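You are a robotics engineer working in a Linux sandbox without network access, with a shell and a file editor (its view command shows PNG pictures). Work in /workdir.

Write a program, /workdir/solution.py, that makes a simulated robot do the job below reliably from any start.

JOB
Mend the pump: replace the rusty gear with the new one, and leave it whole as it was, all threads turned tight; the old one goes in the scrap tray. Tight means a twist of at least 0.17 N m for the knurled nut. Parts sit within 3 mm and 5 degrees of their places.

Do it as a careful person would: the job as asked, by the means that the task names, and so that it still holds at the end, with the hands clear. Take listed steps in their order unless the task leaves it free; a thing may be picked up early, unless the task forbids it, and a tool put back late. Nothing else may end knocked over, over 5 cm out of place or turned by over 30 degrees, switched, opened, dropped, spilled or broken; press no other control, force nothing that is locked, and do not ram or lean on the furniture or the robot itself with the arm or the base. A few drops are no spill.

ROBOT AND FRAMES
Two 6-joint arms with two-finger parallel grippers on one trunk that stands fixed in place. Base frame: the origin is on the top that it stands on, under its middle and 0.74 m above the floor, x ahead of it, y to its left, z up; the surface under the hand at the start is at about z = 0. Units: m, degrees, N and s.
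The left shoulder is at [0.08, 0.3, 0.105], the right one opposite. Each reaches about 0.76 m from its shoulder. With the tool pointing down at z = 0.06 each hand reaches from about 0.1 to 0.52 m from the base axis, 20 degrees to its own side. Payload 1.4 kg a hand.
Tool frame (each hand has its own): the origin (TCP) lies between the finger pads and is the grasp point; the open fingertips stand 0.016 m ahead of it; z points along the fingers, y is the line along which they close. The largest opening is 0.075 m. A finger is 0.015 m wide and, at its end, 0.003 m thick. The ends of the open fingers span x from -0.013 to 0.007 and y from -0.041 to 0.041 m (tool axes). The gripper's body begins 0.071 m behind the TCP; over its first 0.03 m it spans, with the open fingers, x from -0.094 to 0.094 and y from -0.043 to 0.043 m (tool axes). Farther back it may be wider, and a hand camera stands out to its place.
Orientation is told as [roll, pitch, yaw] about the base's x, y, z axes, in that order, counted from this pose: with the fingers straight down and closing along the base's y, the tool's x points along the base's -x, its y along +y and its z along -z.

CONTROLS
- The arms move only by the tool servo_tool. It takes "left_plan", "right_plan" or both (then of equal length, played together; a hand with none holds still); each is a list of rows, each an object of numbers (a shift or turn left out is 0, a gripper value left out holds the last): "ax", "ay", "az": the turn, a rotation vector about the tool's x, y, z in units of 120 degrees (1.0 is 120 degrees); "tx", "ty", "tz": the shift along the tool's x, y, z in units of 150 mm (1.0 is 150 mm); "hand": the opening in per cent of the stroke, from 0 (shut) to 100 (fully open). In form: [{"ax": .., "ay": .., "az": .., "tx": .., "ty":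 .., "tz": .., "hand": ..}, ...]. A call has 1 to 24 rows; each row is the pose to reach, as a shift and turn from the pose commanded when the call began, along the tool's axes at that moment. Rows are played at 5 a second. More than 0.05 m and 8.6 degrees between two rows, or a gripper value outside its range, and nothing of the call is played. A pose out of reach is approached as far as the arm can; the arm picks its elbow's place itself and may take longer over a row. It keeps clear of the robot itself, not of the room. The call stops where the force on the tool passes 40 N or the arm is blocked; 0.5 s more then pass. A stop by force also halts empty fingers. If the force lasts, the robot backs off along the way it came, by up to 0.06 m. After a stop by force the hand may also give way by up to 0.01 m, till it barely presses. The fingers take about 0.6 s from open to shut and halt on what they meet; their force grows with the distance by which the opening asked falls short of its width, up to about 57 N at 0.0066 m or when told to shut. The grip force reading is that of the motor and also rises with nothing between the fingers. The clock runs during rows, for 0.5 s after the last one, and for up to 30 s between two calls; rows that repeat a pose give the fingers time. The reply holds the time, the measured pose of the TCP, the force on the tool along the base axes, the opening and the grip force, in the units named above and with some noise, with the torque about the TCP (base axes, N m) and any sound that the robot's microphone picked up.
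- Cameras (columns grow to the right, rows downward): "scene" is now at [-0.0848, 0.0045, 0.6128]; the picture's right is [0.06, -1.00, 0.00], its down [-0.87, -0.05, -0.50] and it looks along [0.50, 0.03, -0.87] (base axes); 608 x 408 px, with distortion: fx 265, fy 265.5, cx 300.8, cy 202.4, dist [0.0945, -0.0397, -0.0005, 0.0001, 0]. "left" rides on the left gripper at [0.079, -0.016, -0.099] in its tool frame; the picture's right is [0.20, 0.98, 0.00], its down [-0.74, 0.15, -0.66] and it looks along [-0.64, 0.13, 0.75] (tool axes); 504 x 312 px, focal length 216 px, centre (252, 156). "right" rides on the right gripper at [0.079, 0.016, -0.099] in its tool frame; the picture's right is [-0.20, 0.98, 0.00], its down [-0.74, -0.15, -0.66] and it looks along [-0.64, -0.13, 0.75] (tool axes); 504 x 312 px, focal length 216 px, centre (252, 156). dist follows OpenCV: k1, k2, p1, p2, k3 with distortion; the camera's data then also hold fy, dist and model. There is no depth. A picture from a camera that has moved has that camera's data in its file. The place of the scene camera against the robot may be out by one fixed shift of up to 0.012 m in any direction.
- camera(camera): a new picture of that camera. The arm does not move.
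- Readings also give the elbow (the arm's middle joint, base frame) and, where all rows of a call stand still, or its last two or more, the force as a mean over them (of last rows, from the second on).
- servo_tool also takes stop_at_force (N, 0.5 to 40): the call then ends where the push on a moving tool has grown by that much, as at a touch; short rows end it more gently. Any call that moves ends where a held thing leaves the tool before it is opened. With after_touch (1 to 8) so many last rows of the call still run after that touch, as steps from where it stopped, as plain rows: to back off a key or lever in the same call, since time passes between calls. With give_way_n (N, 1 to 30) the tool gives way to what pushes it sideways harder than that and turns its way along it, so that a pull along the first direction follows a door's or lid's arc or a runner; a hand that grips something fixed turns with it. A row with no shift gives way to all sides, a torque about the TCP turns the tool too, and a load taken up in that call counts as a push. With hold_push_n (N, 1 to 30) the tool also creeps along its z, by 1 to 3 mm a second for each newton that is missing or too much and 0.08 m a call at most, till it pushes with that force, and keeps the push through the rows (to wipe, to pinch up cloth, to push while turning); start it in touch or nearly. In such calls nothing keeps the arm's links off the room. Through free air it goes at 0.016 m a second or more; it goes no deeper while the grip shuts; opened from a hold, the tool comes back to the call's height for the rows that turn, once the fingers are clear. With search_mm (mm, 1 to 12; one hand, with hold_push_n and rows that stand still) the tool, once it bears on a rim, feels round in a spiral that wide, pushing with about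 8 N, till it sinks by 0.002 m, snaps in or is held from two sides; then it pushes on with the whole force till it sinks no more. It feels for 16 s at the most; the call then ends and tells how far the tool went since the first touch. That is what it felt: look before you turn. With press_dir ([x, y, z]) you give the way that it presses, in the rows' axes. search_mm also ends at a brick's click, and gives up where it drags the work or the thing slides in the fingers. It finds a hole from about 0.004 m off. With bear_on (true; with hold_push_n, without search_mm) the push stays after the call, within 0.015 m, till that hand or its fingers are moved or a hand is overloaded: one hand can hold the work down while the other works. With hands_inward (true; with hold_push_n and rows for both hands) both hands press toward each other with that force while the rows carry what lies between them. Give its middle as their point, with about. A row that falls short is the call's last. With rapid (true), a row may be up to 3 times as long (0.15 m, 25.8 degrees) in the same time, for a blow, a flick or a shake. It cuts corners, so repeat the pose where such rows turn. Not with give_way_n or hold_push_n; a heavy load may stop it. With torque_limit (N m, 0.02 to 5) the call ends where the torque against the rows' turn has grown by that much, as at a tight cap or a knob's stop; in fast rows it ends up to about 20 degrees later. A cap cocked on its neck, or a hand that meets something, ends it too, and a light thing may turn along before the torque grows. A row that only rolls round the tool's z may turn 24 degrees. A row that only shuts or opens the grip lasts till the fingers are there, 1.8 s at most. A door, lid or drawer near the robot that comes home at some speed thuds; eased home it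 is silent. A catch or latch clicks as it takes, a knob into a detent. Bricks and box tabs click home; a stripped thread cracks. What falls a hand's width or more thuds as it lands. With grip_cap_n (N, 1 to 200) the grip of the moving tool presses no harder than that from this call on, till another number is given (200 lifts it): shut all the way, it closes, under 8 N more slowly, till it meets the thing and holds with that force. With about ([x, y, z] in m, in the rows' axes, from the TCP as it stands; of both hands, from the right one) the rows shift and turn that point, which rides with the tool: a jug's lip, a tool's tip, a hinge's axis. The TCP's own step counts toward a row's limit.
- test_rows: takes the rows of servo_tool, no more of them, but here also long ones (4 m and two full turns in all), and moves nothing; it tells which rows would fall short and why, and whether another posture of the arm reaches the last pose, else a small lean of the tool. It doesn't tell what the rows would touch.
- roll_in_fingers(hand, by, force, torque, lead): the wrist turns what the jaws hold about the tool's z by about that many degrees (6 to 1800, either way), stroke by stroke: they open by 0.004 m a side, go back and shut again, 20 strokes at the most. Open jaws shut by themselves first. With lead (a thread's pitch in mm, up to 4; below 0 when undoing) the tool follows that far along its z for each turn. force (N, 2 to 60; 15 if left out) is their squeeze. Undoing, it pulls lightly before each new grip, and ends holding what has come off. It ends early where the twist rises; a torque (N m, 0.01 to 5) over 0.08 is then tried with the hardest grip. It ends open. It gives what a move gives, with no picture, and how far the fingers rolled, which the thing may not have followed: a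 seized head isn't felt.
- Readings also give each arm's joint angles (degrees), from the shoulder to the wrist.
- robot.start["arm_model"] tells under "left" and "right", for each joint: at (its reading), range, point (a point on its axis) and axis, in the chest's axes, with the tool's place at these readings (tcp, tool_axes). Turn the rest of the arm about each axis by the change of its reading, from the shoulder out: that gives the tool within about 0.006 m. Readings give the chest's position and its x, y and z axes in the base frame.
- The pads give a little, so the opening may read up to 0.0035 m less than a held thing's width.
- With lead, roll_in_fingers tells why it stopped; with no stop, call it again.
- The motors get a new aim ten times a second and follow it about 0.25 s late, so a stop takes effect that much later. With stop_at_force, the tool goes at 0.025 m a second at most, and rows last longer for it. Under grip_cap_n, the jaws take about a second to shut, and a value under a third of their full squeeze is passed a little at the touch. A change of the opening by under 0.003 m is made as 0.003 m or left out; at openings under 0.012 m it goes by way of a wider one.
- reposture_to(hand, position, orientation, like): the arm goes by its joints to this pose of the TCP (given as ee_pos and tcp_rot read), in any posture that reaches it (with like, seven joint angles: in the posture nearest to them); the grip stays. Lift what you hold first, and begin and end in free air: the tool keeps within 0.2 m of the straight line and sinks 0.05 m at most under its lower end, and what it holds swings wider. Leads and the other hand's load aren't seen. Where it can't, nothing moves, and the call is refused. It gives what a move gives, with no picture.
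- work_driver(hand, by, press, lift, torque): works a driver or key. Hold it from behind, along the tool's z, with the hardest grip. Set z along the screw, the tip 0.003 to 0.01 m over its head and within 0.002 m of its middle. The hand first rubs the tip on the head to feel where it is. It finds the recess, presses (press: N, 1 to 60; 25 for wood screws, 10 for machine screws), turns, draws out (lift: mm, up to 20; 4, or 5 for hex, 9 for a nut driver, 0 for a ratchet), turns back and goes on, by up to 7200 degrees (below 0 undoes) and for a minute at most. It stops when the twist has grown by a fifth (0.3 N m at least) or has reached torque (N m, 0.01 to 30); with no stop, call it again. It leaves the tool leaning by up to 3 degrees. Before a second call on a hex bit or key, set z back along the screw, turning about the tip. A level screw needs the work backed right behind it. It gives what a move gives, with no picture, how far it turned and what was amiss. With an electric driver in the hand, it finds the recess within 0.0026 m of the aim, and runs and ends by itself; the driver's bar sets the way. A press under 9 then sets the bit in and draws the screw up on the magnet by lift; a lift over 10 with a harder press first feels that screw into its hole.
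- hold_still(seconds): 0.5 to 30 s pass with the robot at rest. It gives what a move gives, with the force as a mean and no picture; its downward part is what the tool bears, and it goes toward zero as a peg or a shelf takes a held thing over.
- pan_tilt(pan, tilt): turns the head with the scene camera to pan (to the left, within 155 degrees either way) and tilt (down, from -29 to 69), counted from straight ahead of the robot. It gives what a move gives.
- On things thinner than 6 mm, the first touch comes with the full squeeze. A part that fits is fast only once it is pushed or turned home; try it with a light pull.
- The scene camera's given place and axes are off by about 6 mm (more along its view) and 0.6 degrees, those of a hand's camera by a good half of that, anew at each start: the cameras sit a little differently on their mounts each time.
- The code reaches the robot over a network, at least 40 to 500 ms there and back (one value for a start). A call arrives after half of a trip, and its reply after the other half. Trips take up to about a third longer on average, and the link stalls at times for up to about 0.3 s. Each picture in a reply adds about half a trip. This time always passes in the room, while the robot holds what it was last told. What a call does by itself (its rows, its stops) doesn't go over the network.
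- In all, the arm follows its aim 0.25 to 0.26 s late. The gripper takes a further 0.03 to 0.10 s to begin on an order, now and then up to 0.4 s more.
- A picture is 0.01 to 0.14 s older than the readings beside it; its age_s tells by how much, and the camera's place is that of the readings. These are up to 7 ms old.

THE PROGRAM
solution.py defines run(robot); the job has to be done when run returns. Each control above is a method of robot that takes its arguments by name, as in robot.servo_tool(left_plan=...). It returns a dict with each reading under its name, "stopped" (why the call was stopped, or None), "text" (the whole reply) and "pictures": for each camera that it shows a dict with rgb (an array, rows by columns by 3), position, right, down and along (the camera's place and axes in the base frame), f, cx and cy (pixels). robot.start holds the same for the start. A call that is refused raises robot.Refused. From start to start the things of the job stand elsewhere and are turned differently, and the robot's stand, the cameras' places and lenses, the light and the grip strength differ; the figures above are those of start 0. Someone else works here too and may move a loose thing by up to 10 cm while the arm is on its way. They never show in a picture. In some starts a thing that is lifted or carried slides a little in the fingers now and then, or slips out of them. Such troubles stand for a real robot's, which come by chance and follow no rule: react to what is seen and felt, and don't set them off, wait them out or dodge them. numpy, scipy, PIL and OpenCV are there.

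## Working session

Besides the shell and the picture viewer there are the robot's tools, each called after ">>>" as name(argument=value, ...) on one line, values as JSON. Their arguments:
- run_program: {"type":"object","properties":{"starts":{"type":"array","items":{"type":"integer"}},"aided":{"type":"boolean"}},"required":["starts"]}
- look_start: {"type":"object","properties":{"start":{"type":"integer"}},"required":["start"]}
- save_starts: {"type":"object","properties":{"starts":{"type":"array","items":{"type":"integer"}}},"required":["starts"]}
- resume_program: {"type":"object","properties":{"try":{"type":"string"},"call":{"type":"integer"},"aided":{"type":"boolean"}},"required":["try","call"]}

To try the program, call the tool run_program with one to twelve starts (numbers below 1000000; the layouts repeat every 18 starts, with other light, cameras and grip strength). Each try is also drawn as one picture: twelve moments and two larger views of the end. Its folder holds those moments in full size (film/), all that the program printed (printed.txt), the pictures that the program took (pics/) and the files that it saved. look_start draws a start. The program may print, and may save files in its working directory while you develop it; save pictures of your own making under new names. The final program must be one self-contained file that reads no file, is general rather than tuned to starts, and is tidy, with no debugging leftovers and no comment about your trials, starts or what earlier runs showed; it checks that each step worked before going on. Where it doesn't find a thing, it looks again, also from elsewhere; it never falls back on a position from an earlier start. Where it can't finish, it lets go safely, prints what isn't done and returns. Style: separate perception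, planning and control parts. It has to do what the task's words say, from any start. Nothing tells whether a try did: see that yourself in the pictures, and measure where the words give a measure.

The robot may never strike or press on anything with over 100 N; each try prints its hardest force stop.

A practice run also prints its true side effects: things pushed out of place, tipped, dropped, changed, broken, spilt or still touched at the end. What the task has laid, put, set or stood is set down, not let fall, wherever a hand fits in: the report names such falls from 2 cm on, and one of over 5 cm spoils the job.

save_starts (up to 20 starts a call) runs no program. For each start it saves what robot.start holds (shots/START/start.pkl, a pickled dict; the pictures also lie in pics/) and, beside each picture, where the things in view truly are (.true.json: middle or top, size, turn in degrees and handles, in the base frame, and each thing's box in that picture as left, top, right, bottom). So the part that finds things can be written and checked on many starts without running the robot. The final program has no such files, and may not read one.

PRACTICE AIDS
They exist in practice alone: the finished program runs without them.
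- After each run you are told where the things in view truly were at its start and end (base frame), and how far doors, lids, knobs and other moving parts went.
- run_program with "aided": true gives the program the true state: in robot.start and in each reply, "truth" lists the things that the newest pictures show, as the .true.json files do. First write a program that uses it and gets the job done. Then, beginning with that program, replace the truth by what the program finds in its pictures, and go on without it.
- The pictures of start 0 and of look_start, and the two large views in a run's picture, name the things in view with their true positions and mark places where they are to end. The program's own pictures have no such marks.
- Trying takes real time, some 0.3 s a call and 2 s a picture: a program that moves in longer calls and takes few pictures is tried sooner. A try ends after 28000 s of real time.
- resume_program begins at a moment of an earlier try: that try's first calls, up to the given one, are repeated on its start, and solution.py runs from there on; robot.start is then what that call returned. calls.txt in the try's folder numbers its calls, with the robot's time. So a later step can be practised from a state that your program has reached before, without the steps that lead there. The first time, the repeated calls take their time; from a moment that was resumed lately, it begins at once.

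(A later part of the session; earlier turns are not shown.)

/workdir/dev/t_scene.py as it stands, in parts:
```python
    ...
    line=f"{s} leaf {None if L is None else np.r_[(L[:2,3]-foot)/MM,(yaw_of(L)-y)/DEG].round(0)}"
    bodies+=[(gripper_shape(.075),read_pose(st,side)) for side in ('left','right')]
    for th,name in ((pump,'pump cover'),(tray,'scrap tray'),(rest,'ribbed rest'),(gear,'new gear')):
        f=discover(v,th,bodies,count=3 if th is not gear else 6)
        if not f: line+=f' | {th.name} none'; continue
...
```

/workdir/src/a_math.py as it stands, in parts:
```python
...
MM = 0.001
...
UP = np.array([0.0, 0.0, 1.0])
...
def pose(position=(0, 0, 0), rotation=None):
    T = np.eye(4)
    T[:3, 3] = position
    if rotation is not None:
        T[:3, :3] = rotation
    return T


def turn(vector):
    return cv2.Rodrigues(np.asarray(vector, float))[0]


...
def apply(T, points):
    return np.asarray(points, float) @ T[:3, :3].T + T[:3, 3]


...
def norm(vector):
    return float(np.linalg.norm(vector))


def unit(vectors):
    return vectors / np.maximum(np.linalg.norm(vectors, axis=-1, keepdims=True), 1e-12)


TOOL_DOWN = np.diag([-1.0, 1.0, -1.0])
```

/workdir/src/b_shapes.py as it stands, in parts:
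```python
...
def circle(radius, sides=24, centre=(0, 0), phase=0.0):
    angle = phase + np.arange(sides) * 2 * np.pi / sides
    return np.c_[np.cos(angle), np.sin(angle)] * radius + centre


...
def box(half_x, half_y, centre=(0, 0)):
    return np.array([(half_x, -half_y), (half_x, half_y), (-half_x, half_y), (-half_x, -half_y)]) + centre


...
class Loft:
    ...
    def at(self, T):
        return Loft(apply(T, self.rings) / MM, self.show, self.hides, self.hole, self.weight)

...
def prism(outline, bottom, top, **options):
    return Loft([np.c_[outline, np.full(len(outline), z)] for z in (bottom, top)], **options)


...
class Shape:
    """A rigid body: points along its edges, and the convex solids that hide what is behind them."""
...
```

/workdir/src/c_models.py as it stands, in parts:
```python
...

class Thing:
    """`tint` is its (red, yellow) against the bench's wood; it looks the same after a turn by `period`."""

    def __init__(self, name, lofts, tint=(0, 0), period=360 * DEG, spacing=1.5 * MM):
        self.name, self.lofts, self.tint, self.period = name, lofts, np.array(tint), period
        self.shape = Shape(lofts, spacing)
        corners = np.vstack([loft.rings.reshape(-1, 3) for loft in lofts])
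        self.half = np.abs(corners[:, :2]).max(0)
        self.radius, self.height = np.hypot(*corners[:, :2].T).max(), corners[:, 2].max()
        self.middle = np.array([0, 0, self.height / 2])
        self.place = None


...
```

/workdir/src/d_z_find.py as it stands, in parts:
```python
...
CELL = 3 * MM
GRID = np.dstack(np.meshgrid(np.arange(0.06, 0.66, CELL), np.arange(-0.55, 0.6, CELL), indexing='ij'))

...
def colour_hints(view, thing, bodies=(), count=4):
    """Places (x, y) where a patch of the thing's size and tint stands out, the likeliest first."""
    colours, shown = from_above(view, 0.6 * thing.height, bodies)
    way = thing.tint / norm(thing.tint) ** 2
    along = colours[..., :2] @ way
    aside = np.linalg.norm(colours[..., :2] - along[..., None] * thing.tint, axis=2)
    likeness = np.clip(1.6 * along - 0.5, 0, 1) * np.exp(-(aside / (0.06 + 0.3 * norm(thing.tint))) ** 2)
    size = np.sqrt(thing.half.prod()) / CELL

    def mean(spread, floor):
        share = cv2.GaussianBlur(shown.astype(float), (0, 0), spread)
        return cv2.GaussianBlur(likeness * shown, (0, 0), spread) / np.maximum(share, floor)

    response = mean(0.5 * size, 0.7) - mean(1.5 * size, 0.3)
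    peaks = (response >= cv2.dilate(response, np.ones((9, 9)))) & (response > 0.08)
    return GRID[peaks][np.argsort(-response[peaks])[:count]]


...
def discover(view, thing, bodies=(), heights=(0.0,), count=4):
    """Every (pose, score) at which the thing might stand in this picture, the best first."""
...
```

```bash
cd /workdir && python3 - <<'E'
p='/workdir/src/c_models.py'; s=open(p).read()
s=s.replace('''class Thing:
''','''def limb(first, last, radius):
    """A rough round bar between two points (all in m)."""
    run = np.asarray(last) - first
    axis = np.cross(UP, unit(run))
    T = pose(first, turn(unit(axis) * np.arctan2(norm(axis), unit(run)[2])))
    return prism(circle(radius / MM, 8), -0.6 * radius / MM, (norm(run) + 0.6 * radius) / MM).at(T)


def robot_shape(reply):
    """The robot's mast and both arms as far as the wrists, in the base frame."""
    lofts = [limb([-0.01, 0, 0], [-0.01, 0, 0.4], 0.06)]
    for side, y in (('left', 0.3), ('right', -0.3)):
        elbow, wrist = reply[side + '_elbow'], apply(read_pose(reply, side), [-0.044, 0, -0.2])
        lofts += [prism(box(45, 105, (60, y / MM)), 0, 10), limb([0.06, y, 0], [0.06, y, 0.1], 0.06),
                  limb([0.08, y, 0.105], elbow, 0.045), limb(elbow, wrist, 0.055),
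                  limb(wrist, apply(read_pose(reply, side), [-0.044, 0, -0.1]), 0.06)]
    return Shape(lofts, 20 * MM)


class Thing:
''',1)
open(p,'w').write(s)
p='/workdir/src/a_math.py'; s=open(p).read()
s+='''

def read_pose(reply, side):
    """A hand's pose as its readings give it."""
    turned = Rotation.from_euler('xyz', reply[side + '_tcp_rot'], degrees=True).as_matrix()
    return pose(reply[side + '_ee_pos'], turned @ TOOL_DOWN)
'''
open(p,'w').write(s)
p='/workdir/dev/t_scene.py'; s=open(p).read()
s=s.replace("for side in ('left','right')]","for side in ('left','right')]+[(robot_shape(st),np.eye(4))]")
s=s.replace("        f=discover(","""        if th is gear:
            h=colour_hints(v,gear,bodies,8); e=np.linalg.norm(h-d[name]['centre'][:2],axis=1); line+=f' | gear rank {e.argmin()} {e.min()/MM:.0f} of {len(h)} {h[:e.argmin()].round(2).tolist()}'; continue
        f=discover(""")
open(p,'w').write(s)
E
python3 dev/t_scene.py "range(54)" | sed 's/leaf.*| rest/rest/'
```

```text
0 rest [-6. -4. -0.] 0.58 0.16 | gear rank 5 357 of 7 [[0.06, -0.52], [0.49, -0.42], [0.17, -0.52], [0.11, -0.53], [0.46, 0.27]] 1.7
1 rest [13.  6. -1.] 0.58 0.19 | gear rank 0 6 of 8 [] 1.6
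2 rest [ 5. 14.  0.] 0.43 0.21 | gear rank 0 15 of 6 [] 1.7
3 rest [10. -2. -0.] 0.46 0.22 | gear rank 6 314 of 8 [[0.14, -0.53], [0.1, -0.52], [0.06, -0.51], [0.51, 0.28], [0.51, 0.34], [0.62, -0.08]] 1.8
4 rest [ 4.  3. -1.] 0.57 0.24 | gear rank 0 1 of 8 [] 1.7
5 rest [16. -7.  0.] 0.51 0.14 | gear rank 0 15 of 8 [] 1.8
6 rest [15.  3. -1.] 0.37 0.22 | gear rank 2 178 of 8 [[0.06, -0.52], [0.14, -0.52]] 1.8
7 rest [ 1. 10.  0.] 0.44 0.29 | gear rank 0 10 of 8 [] 1.8
8 rest [ 3.  3. -0.] 0.61 0.21 | gear rank 0 2 of 4 [] 1.8
9 rest [15. 11.  0.] 0.50 0.40 | gear rank 0 11 of 6 [] 1.6
10 rest [-5. -1.  0.] 0.47 0.21 | gear rank 6 369 of 7 [[0.44, 0.47], [0.44, -0.48], [0.48, -0.48], [0.12, -0.51], [0.06, -0.5], [0.1, -0.51]] 1.9
11 rest [-8. 15.  1.] 0.60 0.00 | gear rank 0 10 of 8 [] 1.6
12 rest [4. 6. 0.] 0.45 0.20 | gear rank 0 542 of 2 [] 1.9
13 rest [ -2. -12.  -0.] 0.54 0.26 | gear rank 4 203 of 8 [[0.47, 0.5], [0.48, 0.38], [0.5, 0.29], [0.56, 0.3]] 1.8
14 rest [-0. -7. -1.] 0.62 0.22 | gear rank 1 225 of 8 [[0.49, -0.42]] 1.9
15 rest [-3.  2. -0.] 0.55 0.25 | gear rank 5 230 of 8 [[0.13, -0.55], [0.2, -0.55], [0.08, -0.55], [0.17, -0.55], [0.25, -0.55]] 1.7
16 rest [7. 9. 0.] 0.62 0.22 | gear rank 7 364 of 8 [[0.44, -0.47], [0.63, -0.3], [0.6, -0.3], [0.15, -0.31], [0.48, -0.48], [0.56, -0.3], [0.51, -0.29]] 1.9
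17 rest [7. 2. 0.] 0.48 0.00 | gear rank 3 242 of 6 [[0.09, -0.55], [0.07, -0.55], [0.17, -0.55]] 1.6
18 rest [11. 15.  1.] 0.60 0.29 | gear rank 6 163 of 8 [[0.46, -0.47], [0.19, -0.32], [0.16, -0.31], [0.55, -0.29], [0.66, -0.3], [0.39, -0.43]] 1.8
19 rest [ 3. -0. -1.] 0.65 0.23 | gear rank 0 2 of 8 [] 1.7
20 rest [ 6.  7. -0.] 0.45 0.23 | gear rank 0 7 of 5 [] 1.9
21 rest [  1. -10.  -1.] 0.55 0.29 | gear rank 2 258 of 8 [[0.5, -0.32], [0.49, 0.29]] 1.7
22 rest [ 5. -6. -1.] 0.52 0.40 | gear rank 3 14 of 7 [[0.53, -0.34], [0.5, -0.43], [0.13, -0.46]] 1.6
23 rest [-4.  2. -0.] 0.43 0.34 | gear rank 0 5 of 8 [] 2.0
24 rest [-20.  -2.  -0.] 0.59 0.41 | gear rank 1 359 of 8 [[0.12, -0.44]] 1.7
25 rest [17.  1.  0.] 0.58 0.23 | gear rank 0 14 of 4 [] 1.7
26 rest [-6. -3. -0.] 0.57 0.23 | gear rank 0 9 of 8 [] 1.7
27 rest [-4. -8.  0.] 0.59 0.27 | gear rank 0 10 of 7 [] 1.7
28 rest [ 2. 15.  0.] 0.52 0.24 | gear rank 5 330 of 8 [[0.5, 0.33], [0.1, -0.5], [0.1, -0.52], [0.06, -0.5], [0.14, -0.53]] 1.7
29 rest [ 6. 16.  1.] 0.52 0.19 | gear rank 0 3 of 8 [] 1.7
30 rest [ 9. -9.  0.] 0.55 0.22 | gear rank 1 191 of 8 [[0.15, 0.31]] 1.0
31 rest [3. 9. 1.] 0.50 0.25 | gear rank 2 263 of 8 [[0.66, -0.2], [0.54, -0.18]] 1.6
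32 rest [-10.  -9.   0.] 0.39 0.22 | gear rank 7 388 of 8 [[0.5, -0.44], [0.48, 0.42], [0.11, -0.52], [0.08, -0.52], [0.46, -0.5], [0.5, 0.33], [0.53, -0.35]] 1.5
33 rest [-14. -16.  -0.] 0.54 0.15 | gear rank 0 231 of 8 [] 0.9
34 rest [-7.  7. -1.] 0.49 0.21 | gear rank 7 315 of 8 [[0.49, 0.43], [0.22, 0.54], [0.25, 0.57], [0.19, 0.51], [0.5, 0.33], [0.12, 0.45], [0.1, -0.52]] 1.7
35 rest [ 8. -5.  0.] 0.41 0.00 | gear rank 3 23 of 8 [[0.15, 0.31], [0.08, 0.58], [0.06, 0.59]] 1.5
36 rest [-0. -4.  0.] 0.56 0.30 | gear rank 0 317 of 8 [] 1.7
37 rest [  3. -10.  -0.] 0.55 0.22 | gear rank 1 11 of 4 [[0.52, 0.29]] 1.5
38 rest [19.  6. -0.] 0.50 0.20 | gear rank 0 16 of 5 [] 1.7
39 rest [15.  2.  0.] 0.53 0.00 | gear rank 2 228 of 8 [[0.58, -0.06], [0.62, -0.06]] 1.4
40 rest [ 9. 13.  1.] 0.54 0.25 | gear rank 0 14 of 8 [] 1.5
41 rest [-5.  1. -0.] 0.61 0.24 | gear rank 0 5 of 8 [] 1.6
42 rest [ 9.  0. -1.] 0.55 0.22 | gear rank 1 325 of 3 [[0.1, -0.52]] 1.7
43 rest [-8.  8.  0.] 0.57 0.23 | gear rank 0 12 of 5 [] 1.6
44 rest [4. 5. 0.] 0.63 0.22 | gear rank 0 5 of 8 [] 1.7
45 rest [-6.  2.  0.] 0.50 0.37 | gear rank 0 11 of 8 [] 1.5
46 rest [ 4. -3.  0.] 0.58 0.28 | gear rank 6 262 of 8 [[0.06, -0.51], [0.11, -0.5], [0.16, 0.31], [0.1, -0.53], [0.16, -0.5], [0.16, -0.53]] 1.6
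47 rest [5. 4. 0.] 0.45 0.20 | gear rank 1 242 of 8 [[0.09, -0.51]] 1.5
48 rest [14. 18.  0.] 0.52 0.40 | gear rank 0 190 of 8 [] 0.9
49 rest [18. -7. -1.] 0.54 0.26 | gear rank 1 291 of 8 [[0.54, -0.2]] 1.5
50 rest [ 2.  1. -0.] 0.57 0.23 | gear rank 3 455 of 4 [[0.06, -0.51], [0.15, -0.52], [0.1, -0.52]] 1.6
51 rest [ 8. -3. -0.] 0.60 0.28 | gear rank 0 218 of 8 [] 1.4
52 rest [ 1. -1.  1.] 0.43 0.22 | gear rank 6 202 of 7 [[0.49, 0.41], [0.3, 0.6], [0.51, 0.32], [0.11, -0.52], [0.06, -0.51], [0.46, -0.5]] 1.5
53 rest [ 9.  1. -1.] 0.43 0.18 | gear rank 4 336 of 7 [[0.14, -0.55], [0.08, -0.55], [0.1, -0.55], [0.22, -0.55]] 1.5
```

View /tmp/a.png

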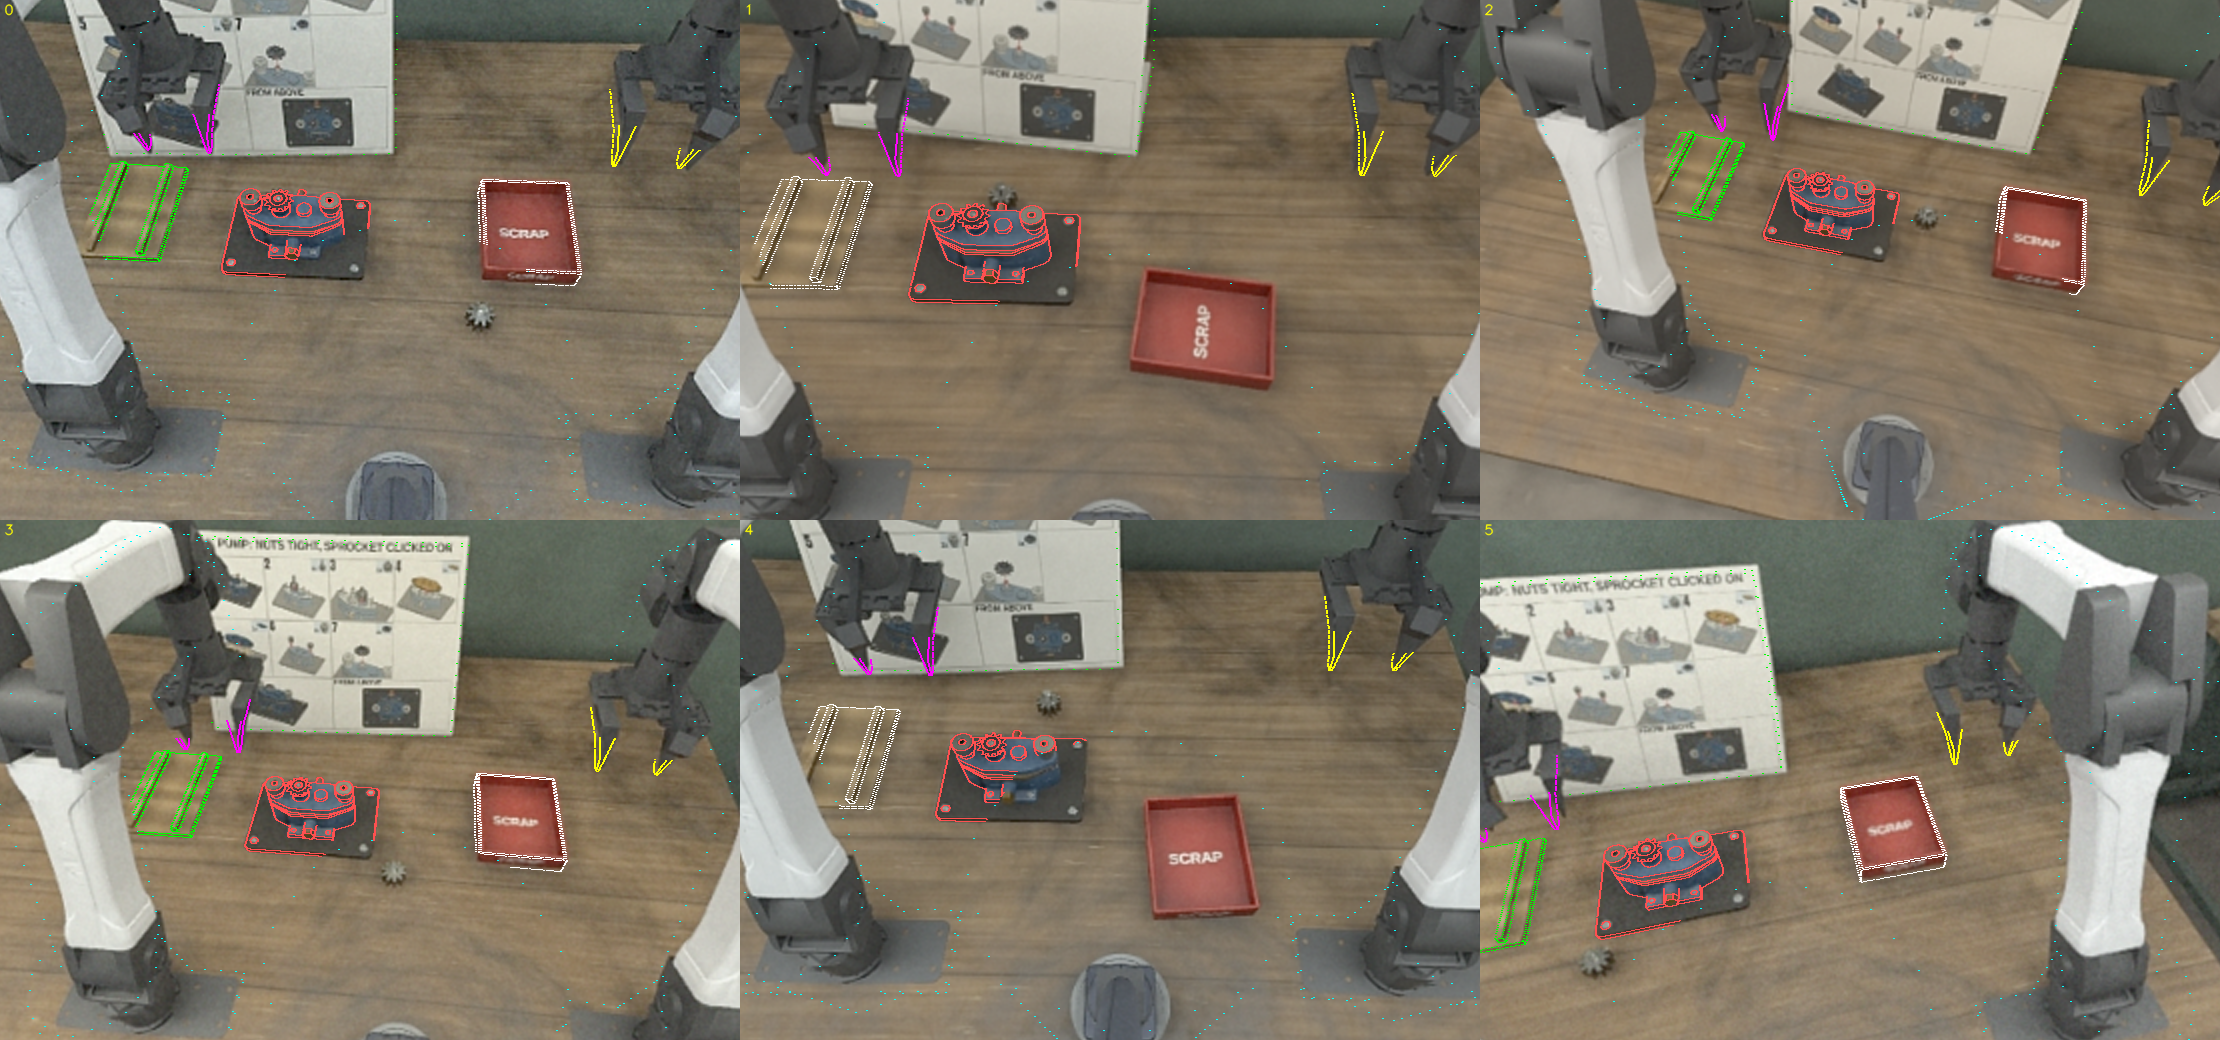

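```bash
cd /workdir && python3 - <<'E'
p='/workdir/src/c_models.py'; s=open(p).read()
s=s.replace("limb([-0.01, 0, 0], [-0.01, 0, 0.4], 0.06)","prism(circle(55, 8), 0, 60), limb([0, 0, 0.06], [-0.1, 0, 0.4], 0.035)")
open(p,'w').write(s)
p='/workdir/src/d_z_find.py'; s=open(p).read()
s=s.replace("np.arange(0.06, 0.66, CELL), np.arange(-0.55, 0.6, CELL)","np.arange(0.08, 0.62, CELL), np.arange(-0.45, 0.56, CELL)")
s=s.replace("response = mean(0.5 * size, 0.7) - mean(1.5 * size, 0.3)","response = mean(0.5 * size, 0.7) - 1.3 * mean(1.5 * size, 0.3)")
open(p,'w').write(s)
E
python3 dev/t_scene.py "range(54)" | sed 's/leaf.*| rest/rest/' | awk '{print}' | cut -c1-150 | grep -v "rank 0 [0-9] \|rank 0 1[0-9] "
```

```text
22 rest [ 5. -6. -1.] 0.52 0.21 | gear rank 1 13 of 8 [[0.53, -0.34]] 1.5
34 rest [-7.  6. -1.] 0.49 0.15 | gear rank 1 13 of 8 [[0.49, 0.43]] 1.6
```

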